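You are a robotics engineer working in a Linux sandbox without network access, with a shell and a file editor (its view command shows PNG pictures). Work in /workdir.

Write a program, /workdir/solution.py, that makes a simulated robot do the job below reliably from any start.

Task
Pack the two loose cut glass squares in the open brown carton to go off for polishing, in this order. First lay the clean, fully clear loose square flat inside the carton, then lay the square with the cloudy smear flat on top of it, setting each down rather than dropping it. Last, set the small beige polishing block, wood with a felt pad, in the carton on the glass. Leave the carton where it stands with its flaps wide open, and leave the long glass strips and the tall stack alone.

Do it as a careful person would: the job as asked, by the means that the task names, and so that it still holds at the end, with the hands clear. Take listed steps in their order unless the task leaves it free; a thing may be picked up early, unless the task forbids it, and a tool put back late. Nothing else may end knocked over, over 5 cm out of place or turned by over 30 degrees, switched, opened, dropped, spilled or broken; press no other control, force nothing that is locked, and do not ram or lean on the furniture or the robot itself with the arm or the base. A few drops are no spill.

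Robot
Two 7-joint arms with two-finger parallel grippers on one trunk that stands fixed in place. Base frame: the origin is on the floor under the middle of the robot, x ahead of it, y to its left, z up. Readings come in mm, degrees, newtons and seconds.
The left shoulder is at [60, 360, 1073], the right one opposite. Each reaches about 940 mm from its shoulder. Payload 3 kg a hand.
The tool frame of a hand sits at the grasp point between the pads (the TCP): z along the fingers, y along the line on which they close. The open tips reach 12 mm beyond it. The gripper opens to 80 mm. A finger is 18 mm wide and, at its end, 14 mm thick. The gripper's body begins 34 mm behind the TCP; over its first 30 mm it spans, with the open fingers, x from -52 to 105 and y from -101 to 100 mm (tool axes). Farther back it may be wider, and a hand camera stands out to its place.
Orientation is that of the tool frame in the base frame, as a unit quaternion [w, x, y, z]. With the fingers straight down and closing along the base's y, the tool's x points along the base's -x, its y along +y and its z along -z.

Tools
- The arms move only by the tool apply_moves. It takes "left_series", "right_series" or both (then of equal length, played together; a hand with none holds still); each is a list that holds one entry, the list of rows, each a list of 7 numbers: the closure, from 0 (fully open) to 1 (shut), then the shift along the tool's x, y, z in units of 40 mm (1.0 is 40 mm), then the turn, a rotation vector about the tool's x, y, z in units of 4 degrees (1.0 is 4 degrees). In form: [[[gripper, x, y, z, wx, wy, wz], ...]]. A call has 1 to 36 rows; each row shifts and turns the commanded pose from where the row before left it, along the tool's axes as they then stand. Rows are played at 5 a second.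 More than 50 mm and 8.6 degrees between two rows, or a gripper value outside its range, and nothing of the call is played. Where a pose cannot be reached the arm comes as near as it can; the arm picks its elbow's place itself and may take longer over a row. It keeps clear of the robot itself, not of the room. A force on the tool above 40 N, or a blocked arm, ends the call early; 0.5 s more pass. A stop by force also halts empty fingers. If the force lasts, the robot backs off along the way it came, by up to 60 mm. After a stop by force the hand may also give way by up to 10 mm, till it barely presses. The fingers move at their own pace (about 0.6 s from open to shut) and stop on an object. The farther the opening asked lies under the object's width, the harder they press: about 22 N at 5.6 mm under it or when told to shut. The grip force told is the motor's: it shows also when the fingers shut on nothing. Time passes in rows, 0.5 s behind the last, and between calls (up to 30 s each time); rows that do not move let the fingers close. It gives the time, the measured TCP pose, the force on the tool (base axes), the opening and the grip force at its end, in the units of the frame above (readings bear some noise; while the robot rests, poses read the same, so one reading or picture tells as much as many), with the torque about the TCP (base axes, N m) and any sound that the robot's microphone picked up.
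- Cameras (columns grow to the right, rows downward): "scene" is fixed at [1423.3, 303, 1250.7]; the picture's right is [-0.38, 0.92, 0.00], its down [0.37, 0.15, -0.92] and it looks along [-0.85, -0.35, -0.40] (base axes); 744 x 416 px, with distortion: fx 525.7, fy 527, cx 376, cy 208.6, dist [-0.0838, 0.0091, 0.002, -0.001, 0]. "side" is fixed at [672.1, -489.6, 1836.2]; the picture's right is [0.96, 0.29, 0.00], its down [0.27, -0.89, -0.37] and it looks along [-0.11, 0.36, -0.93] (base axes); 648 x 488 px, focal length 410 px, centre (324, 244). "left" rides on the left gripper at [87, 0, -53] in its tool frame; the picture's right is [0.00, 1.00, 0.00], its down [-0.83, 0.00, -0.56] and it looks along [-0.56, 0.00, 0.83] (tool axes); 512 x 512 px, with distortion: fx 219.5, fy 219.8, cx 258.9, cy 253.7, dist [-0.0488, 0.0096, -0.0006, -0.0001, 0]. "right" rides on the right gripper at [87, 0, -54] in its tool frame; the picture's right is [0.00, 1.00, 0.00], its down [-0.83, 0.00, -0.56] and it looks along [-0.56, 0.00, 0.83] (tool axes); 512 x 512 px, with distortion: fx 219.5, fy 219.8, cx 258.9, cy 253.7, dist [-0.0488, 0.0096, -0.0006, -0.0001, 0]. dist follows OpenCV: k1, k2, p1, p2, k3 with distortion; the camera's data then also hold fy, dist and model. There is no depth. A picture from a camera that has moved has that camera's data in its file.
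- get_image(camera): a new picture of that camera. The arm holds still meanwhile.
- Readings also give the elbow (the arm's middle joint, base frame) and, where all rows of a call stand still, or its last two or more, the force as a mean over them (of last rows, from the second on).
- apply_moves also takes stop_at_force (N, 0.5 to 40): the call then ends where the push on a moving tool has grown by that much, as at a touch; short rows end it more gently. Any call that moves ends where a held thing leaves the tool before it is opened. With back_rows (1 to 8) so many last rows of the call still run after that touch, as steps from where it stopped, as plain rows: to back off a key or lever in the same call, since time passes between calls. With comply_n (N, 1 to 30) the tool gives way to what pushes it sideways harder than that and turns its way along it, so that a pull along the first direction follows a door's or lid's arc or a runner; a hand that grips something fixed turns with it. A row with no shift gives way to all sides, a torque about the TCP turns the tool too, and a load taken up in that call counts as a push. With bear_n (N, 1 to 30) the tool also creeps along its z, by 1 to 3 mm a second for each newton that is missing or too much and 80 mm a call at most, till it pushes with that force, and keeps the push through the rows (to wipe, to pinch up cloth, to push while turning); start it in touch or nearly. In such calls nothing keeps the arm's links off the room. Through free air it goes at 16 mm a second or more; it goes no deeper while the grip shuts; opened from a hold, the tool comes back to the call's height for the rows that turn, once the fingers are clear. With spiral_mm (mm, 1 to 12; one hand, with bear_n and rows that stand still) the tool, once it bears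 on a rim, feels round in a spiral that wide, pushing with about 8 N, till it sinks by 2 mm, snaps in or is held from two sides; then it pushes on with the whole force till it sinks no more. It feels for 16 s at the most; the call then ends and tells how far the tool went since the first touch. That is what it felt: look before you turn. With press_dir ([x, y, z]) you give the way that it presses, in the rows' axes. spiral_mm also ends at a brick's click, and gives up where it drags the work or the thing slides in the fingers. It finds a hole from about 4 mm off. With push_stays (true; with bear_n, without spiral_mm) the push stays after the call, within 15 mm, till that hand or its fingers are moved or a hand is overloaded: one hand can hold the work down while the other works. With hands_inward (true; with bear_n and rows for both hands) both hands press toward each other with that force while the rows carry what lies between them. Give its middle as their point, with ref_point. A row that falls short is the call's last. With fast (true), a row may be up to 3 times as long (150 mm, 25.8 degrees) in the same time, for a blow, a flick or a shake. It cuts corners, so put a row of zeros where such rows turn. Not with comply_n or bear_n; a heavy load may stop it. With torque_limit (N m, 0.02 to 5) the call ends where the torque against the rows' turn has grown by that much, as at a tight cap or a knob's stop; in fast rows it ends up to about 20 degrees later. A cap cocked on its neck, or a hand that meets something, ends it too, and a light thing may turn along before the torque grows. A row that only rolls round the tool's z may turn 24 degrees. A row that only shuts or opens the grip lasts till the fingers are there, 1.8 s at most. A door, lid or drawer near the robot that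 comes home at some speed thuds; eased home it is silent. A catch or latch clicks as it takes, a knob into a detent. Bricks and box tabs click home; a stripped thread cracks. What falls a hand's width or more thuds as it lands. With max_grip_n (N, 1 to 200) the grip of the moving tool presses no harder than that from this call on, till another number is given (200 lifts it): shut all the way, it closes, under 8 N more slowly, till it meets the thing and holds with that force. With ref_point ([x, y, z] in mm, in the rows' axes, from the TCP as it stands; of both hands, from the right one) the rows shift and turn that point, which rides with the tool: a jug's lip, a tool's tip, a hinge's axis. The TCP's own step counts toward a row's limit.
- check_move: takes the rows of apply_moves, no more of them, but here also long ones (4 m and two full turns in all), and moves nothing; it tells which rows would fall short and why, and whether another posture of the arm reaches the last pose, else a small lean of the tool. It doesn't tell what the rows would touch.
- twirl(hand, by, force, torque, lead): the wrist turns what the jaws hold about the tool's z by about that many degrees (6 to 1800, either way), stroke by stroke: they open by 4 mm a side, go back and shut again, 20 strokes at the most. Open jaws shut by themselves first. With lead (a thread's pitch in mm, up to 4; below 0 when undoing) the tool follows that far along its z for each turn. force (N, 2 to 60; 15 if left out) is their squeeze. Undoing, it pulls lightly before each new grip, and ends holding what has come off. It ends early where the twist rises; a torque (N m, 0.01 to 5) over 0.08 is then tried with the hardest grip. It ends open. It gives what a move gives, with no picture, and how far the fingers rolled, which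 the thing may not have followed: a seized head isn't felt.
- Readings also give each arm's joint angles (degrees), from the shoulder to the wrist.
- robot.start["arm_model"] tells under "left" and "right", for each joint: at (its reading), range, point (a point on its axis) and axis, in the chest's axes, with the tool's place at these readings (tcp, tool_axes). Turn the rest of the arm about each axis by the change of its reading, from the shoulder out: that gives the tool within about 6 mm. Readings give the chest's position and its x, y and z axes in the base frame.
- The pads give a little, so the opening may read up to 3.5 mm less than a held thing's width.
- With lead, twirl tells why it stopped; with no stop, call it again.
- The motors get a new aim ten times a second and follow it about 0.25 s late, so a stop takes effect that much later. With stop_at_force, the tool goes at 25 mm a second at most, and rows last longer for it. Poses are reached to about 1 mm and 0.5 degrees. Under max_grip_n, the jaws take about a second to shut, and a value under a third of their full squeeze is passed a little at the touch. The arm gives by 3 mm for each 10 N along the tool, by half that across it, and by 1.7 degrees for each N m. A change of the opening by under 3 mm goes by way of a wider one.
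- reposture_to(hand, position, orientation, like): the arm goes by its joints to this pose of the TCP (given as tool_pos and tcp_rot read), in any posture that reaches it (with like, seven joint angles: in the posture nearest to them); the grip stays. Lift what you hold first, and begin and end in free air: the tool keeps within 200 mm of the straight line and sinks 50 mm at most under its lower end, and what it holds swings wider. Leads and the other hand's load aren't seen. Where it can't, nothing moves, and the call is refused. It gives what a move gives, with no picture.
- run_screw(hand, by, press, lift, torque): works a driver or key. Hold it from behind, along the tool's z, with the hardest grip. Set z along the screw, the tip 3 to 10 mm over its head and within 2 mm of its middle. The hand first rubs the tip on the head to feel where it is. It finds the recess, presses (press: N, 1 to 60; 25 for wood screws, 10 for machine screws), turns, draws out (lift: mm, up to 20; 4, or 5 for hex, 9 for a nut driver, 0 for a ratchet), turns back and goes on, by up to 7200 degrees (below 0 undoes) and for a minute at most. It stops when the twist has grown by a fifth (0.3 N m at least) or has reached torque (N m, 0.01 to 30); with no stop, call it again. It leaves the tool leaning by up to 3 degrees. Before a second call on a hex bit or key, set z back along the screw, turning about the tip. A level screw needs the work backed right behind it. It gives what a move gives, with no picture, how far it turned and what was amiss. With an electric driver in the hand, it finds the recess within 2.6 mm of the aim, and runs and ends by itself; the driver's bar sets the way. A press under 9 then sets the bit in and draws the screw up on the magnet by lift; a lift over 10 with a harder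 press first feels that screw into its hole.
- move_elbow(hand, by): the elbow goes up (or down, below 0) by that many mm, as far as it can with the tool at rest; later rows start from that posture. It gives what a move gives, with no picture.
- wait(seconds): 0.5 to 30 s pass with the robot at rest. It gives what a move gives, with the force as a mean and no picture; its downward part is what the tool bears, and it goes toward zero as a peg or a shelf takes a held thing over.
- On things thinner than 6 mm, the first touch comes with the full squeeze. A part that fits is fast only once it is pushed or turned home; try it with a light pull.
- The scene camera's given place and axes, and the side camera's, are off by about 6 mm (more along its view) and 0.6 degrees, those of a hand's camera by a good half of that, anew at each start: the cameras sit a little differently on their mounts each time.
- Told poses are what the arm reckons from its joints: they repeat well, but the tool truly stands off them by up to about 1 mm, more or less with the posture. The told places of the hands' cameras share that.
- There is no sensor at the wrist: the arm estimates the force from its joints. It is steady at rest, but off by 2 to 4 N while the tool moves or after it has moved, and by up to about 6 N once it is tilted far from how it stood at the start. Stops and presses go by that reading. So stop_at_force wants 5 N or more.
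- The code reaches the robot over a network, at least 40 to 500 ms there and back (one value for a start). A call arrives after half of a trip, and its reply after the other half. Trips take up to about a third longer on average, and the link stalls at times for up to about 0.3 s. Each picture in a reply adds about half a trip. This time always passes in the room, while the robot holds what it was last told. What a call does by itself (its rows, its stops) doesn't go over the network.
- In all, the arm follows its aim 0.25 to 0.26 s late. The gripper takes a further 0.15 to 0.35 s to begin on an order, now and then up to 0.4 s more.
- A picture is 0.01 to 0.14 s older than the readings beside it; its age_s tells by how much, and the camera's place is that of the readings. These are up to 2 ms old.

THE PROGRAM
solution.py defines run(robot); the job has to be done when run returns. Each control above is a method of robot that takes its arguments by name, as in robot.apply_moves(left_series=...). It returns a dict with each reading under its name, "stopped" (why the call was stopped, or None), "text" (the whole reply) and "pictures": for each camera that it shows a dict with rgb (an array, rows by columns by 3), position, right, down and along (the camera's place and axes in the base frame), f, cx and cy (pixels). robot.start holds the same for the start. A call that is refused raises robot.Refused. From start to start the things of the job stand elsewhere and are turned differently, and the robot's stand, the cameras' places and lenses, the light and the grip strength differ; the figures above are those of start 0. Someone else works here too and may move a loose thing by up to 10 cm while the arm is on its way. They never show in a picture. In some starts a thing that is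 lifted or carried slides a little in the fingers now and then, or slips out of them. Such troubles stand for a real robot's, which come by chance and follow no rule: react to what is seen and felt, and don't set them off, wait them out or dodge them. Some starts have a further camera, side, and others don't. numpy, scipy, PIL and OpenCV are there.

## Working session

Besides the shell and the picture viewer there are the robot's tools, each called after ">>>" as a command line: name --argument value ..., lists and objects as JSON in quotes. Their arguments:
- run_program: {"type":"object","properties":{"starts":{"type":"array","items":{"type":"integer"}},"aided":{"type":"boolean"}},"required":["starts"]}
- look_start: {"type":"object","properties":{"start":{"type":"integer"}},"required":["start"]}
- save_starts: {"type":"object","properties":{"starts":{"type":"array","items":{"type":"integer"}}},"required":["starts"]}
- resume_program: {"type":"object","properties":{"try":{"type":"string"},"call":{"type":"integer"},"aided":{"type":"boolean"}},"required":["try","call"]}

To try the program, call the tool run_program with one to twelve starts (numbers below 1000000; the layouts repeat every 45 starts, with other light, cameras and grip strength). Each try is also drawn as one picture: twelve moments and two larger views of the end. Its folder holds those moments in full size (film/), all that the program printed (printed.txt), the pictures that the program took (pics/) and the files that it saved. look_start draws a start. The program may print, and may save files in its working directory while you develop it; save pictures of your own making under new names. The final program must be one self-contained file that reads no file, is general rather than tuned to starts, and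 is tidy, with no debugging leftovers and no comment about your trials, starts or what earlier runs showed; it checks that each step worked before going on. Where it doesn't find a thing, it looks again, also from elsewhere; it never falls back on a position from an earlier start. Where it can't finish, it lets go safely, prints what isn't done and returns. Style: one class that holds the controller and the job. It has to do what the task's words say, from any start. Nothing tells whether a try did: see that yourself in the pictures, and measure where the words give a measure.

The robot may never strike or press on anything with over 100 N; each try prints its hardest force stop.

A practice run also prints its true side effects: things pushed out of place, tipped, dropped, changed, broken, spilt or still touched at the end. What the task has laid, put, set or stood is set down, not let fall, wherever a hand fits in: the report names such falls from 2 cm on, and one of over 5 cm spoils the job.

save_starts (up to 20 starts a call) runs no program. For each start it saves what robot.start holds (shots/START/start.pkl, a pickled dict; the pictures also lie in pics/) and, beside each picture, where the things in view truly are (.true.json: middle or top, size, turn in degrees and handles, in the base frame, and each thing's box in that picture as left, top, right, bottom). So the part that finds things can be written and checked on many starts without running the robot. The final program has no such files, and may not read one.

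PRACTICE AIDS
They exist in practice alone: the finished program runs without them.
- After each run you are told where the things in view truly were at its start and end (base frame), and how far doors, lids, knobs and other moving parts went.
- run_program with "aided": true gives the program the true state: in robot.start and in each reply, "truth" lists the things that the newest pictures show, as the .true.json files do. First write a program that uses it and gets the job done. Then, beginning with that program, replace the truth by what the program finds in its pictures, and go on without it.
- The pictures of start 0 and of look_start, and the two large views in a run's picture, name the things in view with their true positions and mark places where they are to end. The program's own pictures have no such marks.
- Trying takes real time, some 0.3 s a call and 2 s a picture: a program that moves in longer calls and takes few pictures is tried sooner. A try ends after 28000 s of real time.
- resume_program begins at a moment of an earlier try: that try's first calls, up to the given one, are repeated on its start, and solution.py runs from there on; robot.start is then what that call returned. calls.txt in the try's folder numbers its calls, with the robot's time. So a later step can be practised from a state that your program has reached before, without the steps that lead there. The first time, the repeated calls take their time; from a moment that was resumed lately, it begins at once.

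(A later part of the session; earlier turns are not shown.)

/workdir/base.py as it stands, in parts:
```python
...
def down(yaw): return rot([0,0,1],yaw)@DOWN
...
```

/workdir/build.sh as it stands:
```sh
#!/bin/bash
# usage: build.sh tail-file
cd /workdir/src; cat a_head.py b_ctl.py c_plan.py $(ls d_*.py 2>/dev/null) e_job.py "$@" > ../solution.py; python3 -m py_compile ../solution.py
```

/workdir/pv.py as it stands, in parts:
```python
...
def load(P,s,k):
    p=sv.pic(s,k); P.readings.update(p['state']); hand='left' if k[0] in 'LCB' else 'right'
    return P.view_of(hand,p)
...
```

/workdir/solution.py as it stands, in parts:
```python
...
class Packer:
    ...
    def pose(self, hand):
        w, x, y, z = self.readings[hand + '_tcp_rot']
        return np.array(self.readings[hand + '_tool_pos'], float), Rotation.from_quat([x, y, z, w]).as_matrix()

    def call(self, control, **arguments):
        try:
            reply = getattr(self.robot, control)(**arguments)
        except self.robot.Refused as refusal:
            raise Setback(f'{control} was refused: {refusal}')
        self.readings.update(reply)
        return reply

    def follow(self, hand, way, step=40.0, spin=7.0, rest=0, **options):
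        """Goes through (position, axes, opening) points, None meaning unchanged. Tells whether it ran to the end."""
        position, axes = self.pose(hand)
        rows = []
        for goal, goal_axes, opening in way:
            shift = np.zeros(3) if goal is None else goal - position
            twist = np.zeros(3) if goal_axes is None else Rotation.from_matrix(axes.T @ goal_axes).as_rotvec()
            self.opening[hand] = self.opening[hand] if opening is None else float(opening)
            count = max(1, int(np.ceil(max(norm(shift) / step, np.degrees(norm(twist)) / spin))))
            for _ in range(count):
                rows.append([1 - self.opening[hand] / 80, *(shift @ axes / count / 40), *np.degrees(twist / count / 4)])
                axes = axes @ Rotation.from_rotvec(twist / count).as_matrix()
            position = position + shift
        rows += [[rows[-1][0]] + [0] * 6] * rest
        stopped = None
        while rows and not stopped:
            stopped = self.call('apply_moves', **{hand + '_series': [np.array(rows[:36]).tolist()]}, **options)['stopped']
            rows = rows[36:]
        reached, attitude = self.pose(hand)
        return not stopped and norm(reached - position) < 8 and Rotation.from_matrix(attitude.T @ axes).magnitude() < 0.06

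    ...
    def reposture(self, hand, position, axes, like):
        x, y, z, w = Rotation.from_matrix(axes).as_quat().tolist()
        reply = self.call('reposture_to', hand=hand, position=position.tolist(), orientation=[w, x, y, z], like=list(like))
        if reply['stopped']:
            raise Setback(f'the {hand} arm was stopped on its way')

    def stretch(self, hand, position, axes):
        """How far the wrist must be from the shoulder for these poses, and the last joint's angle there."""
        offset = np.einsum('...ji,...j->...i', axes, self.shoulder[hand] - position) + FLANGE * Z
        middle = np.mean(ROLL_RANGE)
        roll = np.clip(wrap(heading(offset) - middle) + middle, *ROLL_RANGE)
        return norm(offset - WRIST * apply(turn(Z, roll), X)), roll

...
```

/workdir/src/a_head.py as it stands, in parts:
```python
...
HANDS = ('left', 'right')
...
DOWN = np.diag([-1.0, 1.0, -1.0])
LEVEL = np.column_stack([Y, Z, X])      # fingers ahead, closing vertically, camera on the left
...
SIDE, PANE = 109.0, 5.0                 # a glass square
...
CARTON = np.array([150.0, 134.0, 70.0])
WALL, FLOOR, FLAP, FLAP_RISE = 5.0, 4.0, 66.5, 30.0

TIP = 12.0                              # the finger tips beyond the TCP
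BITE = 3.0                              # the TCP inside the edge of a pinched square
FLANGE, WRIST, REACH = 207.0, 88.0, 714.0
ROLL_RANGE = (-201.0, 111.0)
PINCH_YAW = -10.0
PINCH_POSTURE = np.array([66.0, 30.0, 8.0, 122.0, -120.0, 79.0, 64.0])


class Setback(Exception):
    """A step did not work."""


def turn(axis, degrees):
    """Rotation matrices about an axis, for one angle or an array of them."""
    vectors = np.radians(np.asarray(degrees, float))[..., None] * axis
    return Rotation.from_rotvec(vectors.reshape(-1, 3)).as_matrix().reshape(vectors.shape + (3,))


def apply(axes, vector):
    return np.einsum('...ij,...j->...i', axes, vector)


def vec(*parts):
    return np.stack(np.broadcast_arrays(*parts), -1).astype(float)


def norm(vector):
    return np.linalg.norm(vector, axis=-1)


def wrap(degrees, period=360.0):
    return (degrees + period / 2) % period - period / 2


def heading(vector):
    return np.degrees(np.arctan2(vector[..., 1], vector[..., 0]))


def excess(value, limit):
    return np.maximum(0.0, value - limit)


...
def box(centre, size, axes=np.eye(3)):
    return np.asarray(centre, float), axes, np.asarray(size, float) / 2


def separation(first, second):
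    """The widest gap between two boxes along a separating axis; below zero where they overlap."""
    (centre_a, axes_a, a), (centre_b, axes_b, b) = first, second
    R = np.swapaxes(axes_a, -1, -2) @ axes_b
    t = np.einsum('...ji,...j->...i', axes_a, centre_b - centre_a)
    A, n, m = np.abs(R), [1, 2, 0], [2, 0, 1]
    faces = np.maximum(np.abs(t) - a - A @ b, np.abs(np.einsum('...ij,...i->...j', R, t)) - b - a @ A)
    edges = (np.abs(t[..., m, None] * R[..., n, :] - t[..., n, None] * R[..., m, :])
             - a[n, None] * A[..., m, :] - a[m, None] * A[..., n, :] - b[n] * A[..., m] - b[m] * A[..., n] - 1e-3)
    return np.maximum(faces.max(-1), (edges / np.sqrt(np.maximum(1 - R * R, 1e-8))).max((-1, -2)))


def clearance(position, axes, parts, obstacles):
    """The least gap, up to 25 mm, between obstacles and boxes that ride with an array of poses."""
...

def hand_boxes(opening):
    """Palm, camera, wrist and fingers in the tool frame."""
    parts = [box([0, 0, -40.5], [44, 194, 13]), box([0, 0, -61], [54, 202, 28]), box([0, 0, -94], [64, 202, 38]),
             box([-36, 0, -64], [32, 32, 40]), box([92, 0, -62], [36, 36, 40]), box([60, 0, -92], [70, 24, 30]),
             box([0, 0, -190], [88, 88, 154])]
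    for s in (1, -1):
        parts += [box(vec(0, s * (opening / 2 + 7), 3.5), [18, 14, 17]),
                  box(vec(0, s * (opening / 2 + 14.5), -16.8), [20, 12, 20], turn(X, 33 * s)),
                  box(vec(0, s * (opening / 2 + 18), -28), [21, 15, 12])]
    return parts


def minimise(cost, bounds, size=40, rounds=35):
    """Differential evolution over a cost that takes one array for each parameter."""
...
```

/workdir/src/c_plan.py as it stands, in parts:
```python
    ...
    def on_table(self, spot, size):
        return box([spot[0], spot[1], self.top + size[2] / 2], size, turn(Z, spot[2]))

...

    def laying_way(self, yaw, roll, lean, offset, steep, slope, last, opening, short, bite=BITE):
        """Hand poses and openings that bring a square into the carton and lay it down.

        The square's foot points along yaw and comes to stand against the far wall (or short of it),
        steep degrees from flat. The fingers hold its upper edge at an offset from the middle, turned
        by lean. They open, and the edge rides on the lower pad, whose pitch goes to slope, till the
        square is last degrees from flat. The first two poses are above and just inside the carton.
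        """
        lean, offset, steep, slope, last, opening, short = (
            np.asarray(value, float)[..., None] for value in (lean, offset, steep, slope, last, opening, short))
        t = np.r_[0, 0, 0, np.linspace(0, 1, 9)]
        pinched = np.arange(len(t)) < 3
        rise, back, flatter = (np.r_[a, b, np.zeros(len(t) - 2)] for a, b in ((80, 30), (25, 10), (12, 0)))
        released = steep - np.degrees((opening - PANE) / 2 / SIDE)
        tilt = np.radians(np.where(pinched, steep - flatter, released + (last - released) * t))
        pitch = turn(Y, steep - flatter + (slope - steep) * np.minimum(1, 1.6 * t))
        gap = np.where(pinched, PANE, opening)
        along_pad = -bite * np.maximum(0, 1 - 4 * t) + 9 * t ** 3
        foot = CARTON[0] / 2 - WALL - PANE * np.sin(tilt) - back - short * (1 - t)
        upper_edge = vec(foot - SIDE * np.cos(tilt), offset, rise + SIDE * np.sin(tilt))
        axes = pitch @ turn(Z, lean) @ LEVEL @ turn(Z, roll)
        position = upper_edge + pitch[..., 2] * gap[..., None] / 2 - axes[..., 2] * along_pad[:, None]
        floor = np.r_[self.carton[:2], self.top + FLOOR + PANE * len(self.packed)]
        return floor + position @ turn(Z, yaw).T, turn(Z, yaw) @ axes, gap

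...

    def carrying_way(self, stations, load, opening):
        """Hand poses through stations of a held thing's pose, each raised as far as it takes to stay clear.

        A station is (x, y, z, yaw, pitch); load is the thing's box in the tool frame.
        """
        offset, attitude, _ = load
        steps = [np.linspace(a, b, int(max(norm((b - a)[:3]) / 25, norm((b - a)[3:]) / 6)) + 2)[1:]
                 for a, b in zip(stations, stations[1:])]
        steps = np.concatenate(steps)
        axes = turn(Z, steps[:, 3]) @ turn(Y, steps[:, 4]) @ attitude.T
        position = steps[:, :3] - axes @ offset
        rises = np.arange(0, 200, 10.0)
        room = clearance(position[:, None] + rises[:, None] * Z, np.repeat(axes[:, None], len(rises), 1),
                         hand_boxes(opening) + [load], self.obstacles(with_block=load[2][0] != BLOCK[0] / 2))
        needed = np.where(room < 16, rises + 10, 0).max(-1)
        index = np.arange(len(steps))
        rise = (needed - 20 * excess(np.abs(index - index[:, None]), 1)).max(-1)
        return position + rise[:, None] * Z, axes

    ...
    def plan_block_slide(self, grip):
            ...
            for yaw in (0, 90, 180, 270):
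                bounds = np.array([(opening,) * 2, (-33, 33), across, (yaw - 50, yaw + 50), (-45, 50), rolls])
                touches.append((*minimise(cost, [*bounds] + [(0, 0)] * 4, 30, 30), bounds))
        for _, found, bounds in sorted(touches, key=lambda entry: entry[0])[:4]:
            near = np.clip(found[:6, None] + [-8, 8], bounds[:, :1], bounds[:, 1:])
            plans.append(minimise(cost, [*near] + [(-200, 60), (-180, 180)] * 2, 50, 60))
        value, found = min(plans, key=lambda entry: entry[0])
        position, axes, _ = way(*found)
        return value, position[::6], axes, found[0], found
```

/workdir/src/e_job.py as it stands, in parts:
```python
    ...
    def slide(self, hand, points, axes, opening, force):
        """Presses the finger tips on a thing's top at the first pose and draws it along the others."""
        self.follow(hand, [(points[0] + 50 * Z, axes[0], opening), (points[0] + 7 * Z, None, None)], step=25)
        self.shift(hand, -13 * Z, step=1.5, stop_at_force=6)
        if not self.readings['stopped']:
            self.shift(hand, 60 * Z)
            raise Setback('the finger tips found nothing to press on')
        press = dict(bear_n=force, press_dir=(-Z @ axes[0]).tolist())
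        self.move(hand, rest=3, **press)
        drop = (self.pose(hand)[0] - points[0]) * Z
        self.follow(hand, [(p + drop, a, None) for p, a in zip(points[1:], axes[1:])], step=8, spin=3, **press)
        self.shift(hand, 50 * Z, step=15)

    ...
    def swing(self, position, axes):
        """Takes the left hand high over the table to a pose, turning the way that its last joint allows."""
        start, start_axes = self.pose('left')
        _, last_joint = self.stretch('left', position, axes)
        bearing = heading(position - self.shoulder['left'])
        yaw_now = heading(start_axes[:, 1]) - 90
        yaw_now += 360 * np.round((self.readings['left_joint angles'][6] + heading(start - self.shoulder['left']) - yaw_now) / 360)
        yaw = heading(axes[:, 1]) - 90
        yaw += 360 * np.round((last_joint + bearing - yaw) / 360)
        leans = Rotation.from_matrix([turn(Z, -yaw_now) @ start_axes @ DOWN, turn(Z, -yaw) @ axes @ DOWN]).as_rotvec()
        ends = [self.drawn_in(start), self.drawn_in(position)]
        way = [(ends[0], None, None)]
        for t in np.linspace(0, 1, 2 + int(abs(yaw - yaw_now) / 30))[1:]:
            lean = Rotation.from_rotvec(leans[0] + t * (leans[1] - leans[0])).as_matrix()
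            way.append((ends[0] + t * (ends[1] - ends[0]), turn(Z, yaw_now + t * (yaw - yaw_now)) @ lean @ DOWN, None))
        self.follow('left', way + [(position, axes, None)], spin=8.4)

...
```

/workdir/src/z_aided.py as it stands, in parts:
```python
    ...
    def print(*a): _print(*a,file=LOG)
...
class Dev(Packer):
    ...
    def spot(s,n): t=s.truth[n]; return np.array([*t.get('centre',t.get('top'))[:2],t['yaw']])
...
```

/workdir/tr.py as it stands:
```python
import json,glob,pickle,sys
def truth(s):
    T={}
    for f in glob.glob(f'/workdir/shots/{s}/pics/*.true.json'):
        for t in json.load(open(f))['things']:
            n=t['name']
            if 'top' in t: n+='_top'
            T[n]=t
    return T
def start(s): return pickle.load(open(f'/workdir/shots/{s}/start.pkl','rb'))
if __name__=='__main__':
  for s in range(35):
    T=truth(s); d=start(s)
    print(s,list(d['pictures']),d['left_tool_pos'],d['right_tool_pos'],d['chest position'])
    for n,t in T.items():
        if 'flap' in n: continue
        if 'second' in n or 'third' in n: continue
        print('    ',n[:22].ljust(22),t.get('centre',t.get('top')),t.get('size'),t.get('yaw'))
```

```bash
cd /workdir; cp -r src src_old1; python3 - <<'EOF'
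import re
def sub(f,a,b,c=1):
    s=open(f).read(); assert a in s,(f,a); open(f,'w').write(s.replace(a,b) if c==0 else s.replace(a,b,c))
f='src/a_head.py'
sub(f,'''class Setback(Exception):
    """A step did not work."""


''','')
sub(f,'''BITE = 3.0                              # the TCP inside the edge of a pinched square
''','''GAZE = np.array([-0.29, 0.0, 0.96])     # where a hand's camera has the freest view, in tool axes
''')
sub(f,'''PINCH_POSTURE = np.array([66.0, 30.0, 8.0, 122.0, -120.0, 79.0, 64.0])
''','''PINCH_POSTURE = np.array([66.0, 30.0, 8.0, 122.0, -120.0, 79.0, 64.0])
OVERLOOKS = {'right': [(616, -197, 4, -50), (557, -300, 4, 0), (616, -453, 4, 50)],    # from the chest, and yaw
             'left': [(736, 197, 74, 50), (647, 330, 74, 0), (736, 463, 74, -50)]}
''')
sub(f,'''WALL, FLOOR,''','''STACK = np.array([112.0, 112.0, 176.0])
WALL, FLOOR,''')
sub(f,'''def hand_boxes(opening):''','''def square_grip(roll, lean, offset, bite):
    """The pose of a hand, in a square's frame, that pinches its near edge at an offset and bite deep."""
    axes = turn(Z, lean) @ LEVEL @ turn(Z, roll)
    return vec(-SIDE / 2, offset, 0) + np.asarray(bite)[..., None] * axes[..., 2], axes


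def hand_boxes(opening):''')
EOF
cat > src/b_ctl.py <<'EOF'

class Packer:
    """The controller and the job. A step that did not work raises a RuntimeError."""

    def __init__(self, robot):
        self.robot = robot
        self.readings = dict(robot.start)
        self.opening = {'left': 80.0, 'right': 80.0}
        self.chest = np.array(robot.start['chest position'])
        self.shoulder = {'left': self.chest + [60, 360, 0], 'right': self.chest + [60, -360, 0]}
        self.mount = {}
        self.balance = {'left': np.ones(3), 'right': np.ones(3)}
        self.top = self.edge = self.carton = self.block = self.stack = None
        self.squares = {}
        self.fixtures = []
        self.packed = []
        self.end = 0

    # ------------------------------------------------------------------ moving

    def pose(self, hand):
        w, x, y, z = self.readings[hand + '_tcp_rot']
        return np.array(self.readings[hand + '_tool_pos'], float), Rotation.from_quat([x, y, z, w]).as_matrix()

    def call(self, control, **arguments):
        try:
            reply = getattr(self.robot, control)(**arguments)
        except self.robot.Refused as refusal:
            raise RuntimeError(f'{control} was refused: {refusal}')
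        self.readings.update(reply)
        return reply

    def follow(self, hand, way, step=40.0, spin=7.0, rest=0, **options):
        """Goes through (position, axes, opening) points, None meaning unchanged. Tells whether a touch ended it."""
        position, axes = self.pose(hand)
        rows = []
        for goal, goal_axes, opening in way:
            shift = np.zeros(3) if goal is None else goal - position
            twist = np.zeros(3) if goal_axes is None else Rotation.from_matrix(axes.T @ goal_axes).as_rotvec()
            self.opening[hand] = self.opening[hand] if opening is None else float(opening)
            count = max(1, int(np.ceil(max(norm(shift) / step, np.degrees(norm(twist)) / spin))))
            for _ in range(count):
                rows.append([1 - self.opening[hand] / 80, *(shift @ axes / count / 40), *np.degrees(twist / count / 4)])
                axes = axes @ Rotation.from_rotvec(twist / count).as_matrix()
            position = position + shift
        rows = np.array(rows + [[rows[-1][0]] + [0] * 6] * rest).tolist()
        for first in range(0, len(rows), 36):
            stopped = self.call('apply_moves', **{hand + '_series': [rows[first:first + 36]]}, **options)['stopped']
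            if stopped and 'stop_at_force' in options:
                return True
            if stopped:
                raise RuntimeError(f'the {hand} arm was {stopped}')
        reached, attitude = self.pose(hand)
        if norm(reached - position) > 15 or Rotation.from_matrix(attitude.T @ axes).magnitude() > 0.1:
            raise RuntimeError(f'the {hand} hand fell short of {position.round()}')
        return False

    def move(self, hand, position=None, axes=None, opening=None, **options):
        return self.follow(hand, [(position, axes, opening)], **options)

    def shift(self, hand, by, **options):
        return self.move(hand, self.pose(hand)[0] + by, **options)

    def reposture(self, hand, position, axes, like):
        x, y, z, w = Rotation.from_matrix(axes).as_quat().tolist()
        reply = self.call('reposture_to', hand=hand, position=position.tolist(), orientation=[w, x, y, z], like=list(like))
        if reply['stopped']:
            raise RuntimeError(f'the {hand} arm was {reply["stopped"]}')

    def stretch(self, hand, position, axes):
        """How far the wrist must be from the shoulder for these poses, and the last joint's angle there."""
        offset = np.einsum('...ji,...j->...i', axes, self.shoulder[hand] - position) * [1, HANDS[hand], 1] + FLANGE * Z
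        middle = np.mean(ROLL_RANGE)
        roll = np.clip(wrap(heading(offset) - middle) + middle, *ROLL_RANGE)
        return norm(offset - WRIST * apply(turn(Z, roll), X)), roll

    def drawn_in(self, hand, position):
        """A point near this one, above the tallest thing on that side and well within reach."""
        inward = (self.shoulder[hand] - position) * [1, 1, 0]
        height = self.chest[2] if self.top is None else self.top + (250 if hand == 'left' else 140)
        return np.r_[position[:2], max(position[2], height)] + inward / norm(inward) * excess(norm(inward), 700)

    def swing(self, hand, position, axes, opening=None):
        """Takes a hand high over the table to a pose, turning the way that its last joint allows."""
        poses = [self.pose(hand), (position, axes)]
        last_joints = [self.readings[hand + '_joint angles'][6], self.stretch(hand, position, axes)[1]]
        ends = []
        for (point, attitude), last_joint in zip(poses, last_joints):
            yaw = HANDS[hand] * last_joint + heading(point - self.shoulder[hand])
            yaw += wrap(heading(attitude[:, 1]) - 90 - yaw)
            lean = Rotation.from_matrix(turn(Z, -yaw) @ attitude @ DOWN).as_rotvec()
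            ends.append(np.r_[self.drawn_in(hand, point), yaw, lean])
        way = [(stage[:3], turn(Z, stage[3]) @ Rotation.from_rotvec(stage[4:]).as_matrix() @ DOWN, None)
               for stage in np.linspace(*ends, 2 + int(abs(ends[1][3] - ends[0][3]) / 30))]
        self.follow(hand, way + [(position, axes, opening)], spin=8.4, rest=1)

    def park(self, hand):
        self.swing(hand, self.chest + [500, 330 * HANDS[hand] - 120, 20], DOWN, 80)

EOF
sed -i "s/^HANDS = .*/HANDS = {'left': 1, 'right': -1}/" src/a_head.py
python3 - <<'EOF'
f='/workdir/src/c_plan.py'
s=open(f).read()
a=s.index('    def laying_way'); b=s.index('    def carrying_way')
new='''    def laying_way(self, yaw, roll, lean, offset, bite, steep, slope, last, opening, short):
        """Hand poses and openings that bring a square into the carton and lay it down.

        The square's foot points along yaw and comes to stand against the far wall (or short of it),
        steep degrees from flat. The fingers hold its upper edge as in square_grip. They open, and the
        edge rides on the lower pad, whose pitch goes to slope, till the square is last degrees from
        flat. The first three poses are above the carton, just inside it and standing on its floor.
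        """
        lean, offset, bite, steep, slope, last, opening, short = (
            np.asarray(value, float)[..., None] for value in (lean, offset, bite, steep, slope, last, opening, short))
        t = np.r_[0, 0, 0, np.linspace(0, 1, 9)]
        pinched = np.arange(len(t)) < 3
        rise, back, flatter = (np.r_[a, b, np.zeros(len(t) - 2)] for a, b in ((80, 30), (25, 10), (12, 0)))
        released = steep - np.degrees((opening - PANE) / 2 / SIDE)
        tilt = np.radians(np.where(pinched, steep - flatter, released + (last - released) * t))
        pitch = turn(Y, steep - flatter + (slope - steep) * np.minimum(1, 1.6 * t))
        gap = np.where(pinched, PANE, opening)
        along_pad = -bite * np.maximum(0, 1 - 4 * t) + 9 * t ** 3
        foot = CARTON[0] / 2 - WALL - PANE * np.sin(tilt) - back - short * (1 - t)
        upper_edge = vec(foot - SIDE * np.cos(tilt), offset, rise + SIDE * np.sin(tilt))
        axes = pitch @ turn(Z, lean) @ LEVEL @ turn(Z, roll)
        position = upper_edge + pitch[..., 2] * gap[..., None] / 2 - axes[..., 2] * along_pad[..., None]
        floor = np.r_[self.carton[:2], self.top + FLOOR + PANE * len(self.packed)]
        return floor + position @ turn(Z, yaw).T, turn(Z, yaw) @ axes, gap

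    def plan_laying(self, yaws, rolls, grip=None):
        """The cost and the parameters of laying_way that let the square go lowest, with the hand clear and in reach."""
        obstacles, plans = self.obstacles(), []
        bounds = [(-35, 35), (-38, 38), (5, 14)] if grip is None else [(value, value) for value in grip]
        bounds += [(45, 75), (45, 64), (20, 44), (14, 60), (0, 10)]
        for yaw, roll in product(yaws, rolls):
            def cost(*values):
                lean, offset, bite, steep, slope, last, opening, short = values
                position, axes, gap = self.laying_way(yaw, roll, *values)
                room = clearance(position, axes, hand_boxes(gap), obstacles).min(-1)
                stretch, last_joint = self.stretch('left', position, axes)
                unwound = np.abs(last_joint[:, 0] + 45 + roll / 2)
                total = (last + 5 * excess(2.5, room) + 3 * excess(stretch.max(-1), REACH) + 0.5 * short
                         + 0.03 * excess(stretch.max(-1), 690) + 0.3 * excess(slope, 60) + 0.05 * np.abs(steep - 68)
                         + 0.02 * np.abs(opening - 45) + roll / 120 + 0.01 * excess(unwound, 60)
                         + 20 * (roll > 0) * (last_joint[:, 0] > -120))
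                if grip is None:
                    held = square_grip(roll, lean, offset, bite)
                    palm = clearance(*held, hand_boxes(0)[:6], [box([0, 0, 0], [SIDE, SIDE, PANE])])
                    total += (0.05 * np.abs(lean) + 0.05 * np.abs(offset) + 0.3 * (14 - bite) + excess(6, palm)
                              + excess(16, self.support(*held)))
                return total
            value, found = minimise(cost, bounds, rounds=45 if grip is None else 25)
            plans.append((value, (yaw, roll, *found)))
        value, best = min(plans)
        return value, dict(zip('yaw roll lean offset bite steep slope last opening short'.split(), best))

    def support(self, position, axes):
        """How far inside the table's edge a square's middle may lie for a pinch like this."""
        ahead = apply(axes, [np.sin(np.radians(PINCH_YAW)) * -np.sign(axes[..., 2, 1].flat[0]) * -1, 0, np.cos(np.radians(PINCH_YAW))])
        return -(position * ahead).sum(-1) - TIP - 9

    def pinch_pose(self, spot, plan):
        """The left hand's pose that takes the square at this spot, from the side that is nearest to the planned one."""
        yaw = PINCH_YAW - plan['lean']
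        attitude = turn(Z, yaw + wrap(spot[2] - yaw, 90))
        position, axes = square_grip(plan['roll'], plan['lean'], plan['offset'], plan['bite'])
        return np.r_[spot[:2], self.top + PANE / 2] + attitude @ position, attitude @ axes

    def plan_slide(self, name, plan):
        """Spots along which to slide a square next: first, turning on the move, to before the edge, then straight over it."""
        start = self.squares[name]
        others = [self.on_table(spot, [SIDE, SIDE, PANE]) for other, spot in self.squares.items() if other != name]
        twist = wrap(PINCH_YAW - plan['lean'] - start[2], 90)
        t = np.linspace(0, 1, 7)[:, None]

        def room_along(points, yaws):
            return clearance(vec(points[..., 0], points[..., 1], self.top + 20), turn(Z, yaws),
                             [box([0, 0, 0], [SIDE, SIDE, 140])], others + self.fixtures)

        position, axes = self.pinch_pose(start, plan)
        spare = self.edge - position[0] - TIP * axes[0, 2] - 9 * abs(axes[0, 0]) - 8
        if abs(twist) < 9 and -340 < start[1] < -100 and spare > -120:
            straight = start + t * X * spare
            room = room_along(straight, straight[:, 2])
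            if -4 < spare < start[0] - self.edge - 8 and spare < 7:
                return None
            if room.min() > min(3, room[0] - 1):
                return straight

        def way(twist, via_x, via_y, gate_y):
            via, gate = vec(via_x, via_y)[..., None, :], vec(self.edge + 80, gate_y)[..., None, :]
            points = np.concatenate([start[:2] + t * (via - start[:2]), via + t[1:] * (gate - via)], -2)
            run = np.cumsum(norm(np.diff(points, axis=-2, prepend=points[..., :1, :])), -1)
            return points, start[2] + twist * np.minimum(1, run / (0.9 * run[..., -1:] + 1e-6)), run

        plans = []
        for twist in (twist, twist - np.copysign(90, twist)):
            def cost(*where):
                points, yaws, run = way(twist, *where)
                room = room_along(points, yaws)
                exit_room = room_along(points[:, -1] - [62, 0], yaws[:, -1])
                inside = points[..., 0] - np.abs(turn(Z, yaws)[..., 0, :]).sum(-1) * SIDE / 2 - self.edge
                return (run[:, -1] + 30 * excess(np.minimum(20, room[:, :1] + 0.15 * run), room).max(-1)
                        + 10 * excess(np.minimum(10, inside[:, :1] + 0.7 * run), inside).max(-1) + 30 * excess(20, exit_room)
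                        + 5 * excess(3 * abs(twist), run[:, -1]) + 0.5 * np.abs(where[2] + 200) + abs(twist))
            value, found = minimise(cost, [(self.edge + 80, self.edge + 260), (-480, -80), (-330, -115)], rounds=25)
            plans.append((value, np.column_stack(way(twist, *found)[:2])))
        return min(plans, key=lambda entry: entry[0])[1]

'''
s=s[:a]+new+s[b:]
s=s.replace('''    def support(self, position, axes):
        """How far inside the table's edge a square's middle may lie for a pinch like this."""
        ahead = apply(axes, [np.sin(np.radians(PINCH_YAW)) * -np.sign(axes[..., 2, 1].flat[0]) * -1, 0, np.cos(np.radians(PINCH_YAW))])
        return -(position * ahead).sum(-1) - TIP - 9

''','')
s=s.replace('''                    total += (0.05 * np.abs(lean) + 0.05 * np.abs(offset) + 0.3 * (14 - bite) + excess(6, palm)
                              + excess(16, self.support(*held)))''','''                    on_table = -apply(turn(Z, PINCH_YAW - lean), held[0])[:, 0] - TIP - 9
                    total += (0.05 * np.abs(lean) + 0.05 * np.abs(offset) + 0.3 * (14 - bite) + excess(6, palm)
                              + excess(18, on_table))''')
s=s.replace("return value, position[::6], axes, found[0], found","return position[::6], axes, found[0]")
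open(f,'w').write(s)
EOF
echo > src/e_job.py; ./build.sh z_none.py
cat > t1.py <<'EOF'
from solution import *
import pickle,time,sys
from tr import start
np.set_printoptions(precision=0,suppress=True,linewidth=200)
class Rb: start=start(0)
LAY={l['s']:l for l in pickle.load(open('layouts.pkl','rb'))}
def mk(s):
    l=LAY[s]; P=Packer(Rb); P.top=800.; P.edge=round((l['sp'][0]-52)/50)*50.; ys=l['sp'][1]
    P.carton=np.r_[l['c'],l['cy']]; P.block=np.r_[l['b'],l['by']]; P.squares={'clear':np.r_[l['g1'],l['g1y']],'smeared':np.r_[l['g2'],l['g2y']]}
    P.fixtures=[box([P.edge+425,ys+662,888],[120,120,178]),box([P.edge+350,ys-6,802.5],[710,125,5]),box([P.edge+600,ys-450,802.5],[700,330,5])]
    return P
if __name__=='__main__':
  for s in LAY:
    P=mk(s)
    t=time.time(); c,pl=P.plan_laying([P.carton[2],P.carton[2]+180],(0,180)); p,R,g=P.laying_way(**pl); st,q=P.stretch('left',p,R)
    out=[]
    for n in ('clear','smeared'):
        for k in range(4):
            w=P.plan_slide(n,pl)
            if w is None: break
            P.squares[n]=w[-1]
        out+=[k,P.squares[n][:2]-[P.edge,0]]; del P.squares[n]
    print(s,'%.1f'%c,np.array(list(pl.values())),'room %.1f st %.0f q %.0f'%(clearance(p,R,hand_boxes(g),P.obstacles()).min(),st.max(),q[2]),*out,'%.1f'%(time.time()-t))
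EOF
python3 t1.py
```

```text
0 28.9 [36.  0. -0.  1. 14. 63. 62. 27. 54.  0.] room 2.6 st 714 q -30 2 [  18. -201.] 2 [  18. -330.] 1.9
1 27.5 [338.   0.   1.   0.  14.  68.  64.  26.  45.   0.] room 2.5 st 684 q -113 2 [  18. -189.] 1 [  19. -331.] 1.9
2 27.7 [313.   0.   1.  -0.  14.  68.  64.  26.  45.   0.] room 2.5 st 489 q -129 2 [  18. -188.] 2 [  18. -287.] 2.1
3 28.1 [-10.   0.   0.  -2.  14.  62.  64.  26.  46.   0.] room 2.6 st 699 q -88 2 [  19. -200.] 2 [  19. -330.] 2.0
4 27.6 [331.   0.   1.  -0.  14.  68.  64.  26.  44.   0.] room 2.5 st 664 q -118 1 [  18. -205.] 2 [  18. -330.] 1.8
5 27.4 [52.  0.  0. -1. 14. 68. 64. 26. 46.  0.] room 2.5 st 421 q -20 2 [  19. -200.] 2 [  19. -330.] 2.0
6 27.4 [-26.   0.   0.  -1.  14.  68.  64.  26.  46.   0.] room 2.5 st 514 q -99 2 [  19. -200.] 2 [  19. -330.] 2.0
7 27.5 [327.   0.   1.  -0.  14.  68.  64.  26.  45.   0.] room 2.5 st 535 q -111 1 [  17. -219.] 2 [  18. -330.] 2.0
8 27.5 [101.   0.   1.   0.  14.  68.  64.  26.  46.   0.] room 2.5 st 600 q 24 1 [  19. -121.] 2 [  18. -330.] 2.0
9 28.0 [ 9.  0.  1. -1. 14. 63. 64. 26. 43.  0.] room 2.5 st 699 q -65 2 [  18. -200.] 2 [  18. -330.] 1.9
10 27.4 [78.  0.  0. -1. 14. 68. 64. 26. 46.  0.] room 2.5 st 520 q 9 2 [  19. -201.] 2 [  19. -330.] 2.0
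11 30.3 [316.   0.  10. -21.  14.  64.  64.  26.  45.   0.] room 2.5 st 714 q -141 2 [  23. -200.] 2 [  23. -286.] 1.8
12 27.4 [27.  0.  1. -0. 14. 68. 64. 26. 46.  0.] room 2.5 st 676 q -59 1 [  16. -282.] 2 [  18. -330.] 1.9
13 27.4 [28.  0.  0. -1. 14. 68. 64. 26. 46.  0.] room 2.5 st 570 q -50 2 [  19. -200.] 2 [  19. -330.] 2.1
14 36.0 [-18.   0.   1. -35.   5.  54.  62.  27.  21.   4.] room 2.5 st 714 q -106 2 [  34. -200.] 2 [  34. -326.] 2.0
15 27.4 [79.  0.  0. -1. 14. 68. 64. 26. 46.  0.] room 2.5 st 553 q 3 1 [  20. -118.] 2 [  19. -330.] 2.0
16 27.4 [-10.   0.   0.  -1.  14.  68.  64.  26.  46.   0.] room 2.5 st 634 q -96 2 [  19. -200.] 2 [  19. -330.] 2.0
17 27.4 [44.  0.  1.  0. 14. 68. 64. 26. 45.  0.] room 2.5 st 682 q -45 2 [  18. -200.] 2 [  18. -330.] 1.9
18 27.4 [82.  0.  0. -1. 14. 68. 64. 26. 46.  0.] room 2.5 st 593 q 3 2 [  19. -125.] 2 [  19. -201.] 2.1
19 27.4 [ 4.  0.  0. -1. 14. 68. 64. 26. 46.  0.] room 2.5 st 631 q -80 2 [  19. -330.] 2 [  19. -330.] 2.0
20 29.3 [39.  0. -0. -0. 12. 62. 61. 27. 48.  0.] room 2.5 st 712 q -35 2 [  20. -200.] 2 [  20. -330.] 1.9
21 31.8 [ 47. 180. -10.  27.  14.  64.  64.  26.  45.   0.] room 2.6 st 714 q -201 2 [  19. -199.] 2 [  19. -330.] 1.8
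22 27.4 [28.  0.  0. -1. 14. 68. 64. 26. 46.  0.] room 2.5 st 529 q -40 2 [  19. -200.] 2 [  19. -330.] 2.0
23 29.7 [-6.  0.  1. -3. 12. 60. 64. 26. 33.  0.] room 2.5 st 713 q -77 2 [  21. -201.] 2 [  21. -308.] 1.9
24 27.4 [20.  0.  0. -1. 14. 68. 64. 26. 46.  0.] room 2.5 st 644 q -48 1 [  20. -222.] 2 [  19. -330.] 1.8
25 27.6 [110.   0.   1.  -0.  14.  68.  64.  26.  46.   0.] room 2.5 st 580 q 34 2 [  18. -231.] 2 [  18. -330.] 2.0
26 36.8 [ 71. 180. -19.  27.  14.  66.  64.  31.  49.   0.] room 2.5 st 714 q -189 2 [  23. -200.] 2 [  23. -330.] 1.8
27 27.7 [320.   0.   1.   0.  14.  68.  64.  26.  45.   0.] room 2.5 st 612 q -131 2 [  18. -200.] 2 [  18. -330.] 1.9
28 28.5 [-51.   0.   3.  -0.  14.  63.  64.  26.  44.   0.] room 2.5 st 700 q -136 2 [  18. -200.] 2 [  18. -304.] 1.8
29 27.4 [36.  0.  0. -1. 14. 68. 64. 26. 46.  0.] room 2.5 st 539 q -35 2 [  19. -200.] 2 [  19. -330.] 2.0
30 52.5 [ 32. 180. -10.  37.   5.  52.  58.  31.  14.  10.] room 1.0 st 714 q -201 2 [  28. -200.] 2 [  28. -330.] 1.8
31 27.4 [-2.  0.  0. -1. 14. 68. 64. 26. 46.  0.] room 2.5 st 400 q -96 2 [  19. -183.] 2 [  19. -330.] 1.9
32 27.4 [86.  0.  0. -1. 14. 68. 64. 26. 46.  0.] room 2.5 st 583 q -2 2 [  19. -200.] 2 [  19. -330.] 2.0
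33 39.8 [-80.   0.  21. -26.   6.  63.  63.  32.  42.   0.] room 2.6 st 713 q -159 2 [  33. -210.] 2 [  33. -330.] 1.8
34 27.6 [15.  0.  3. -0. 14. 68. 64. 26. 43.  0.] room 2.5 st 689 q -60 2 [  18. -200.] 2 [  18. -317.] 1.8
```

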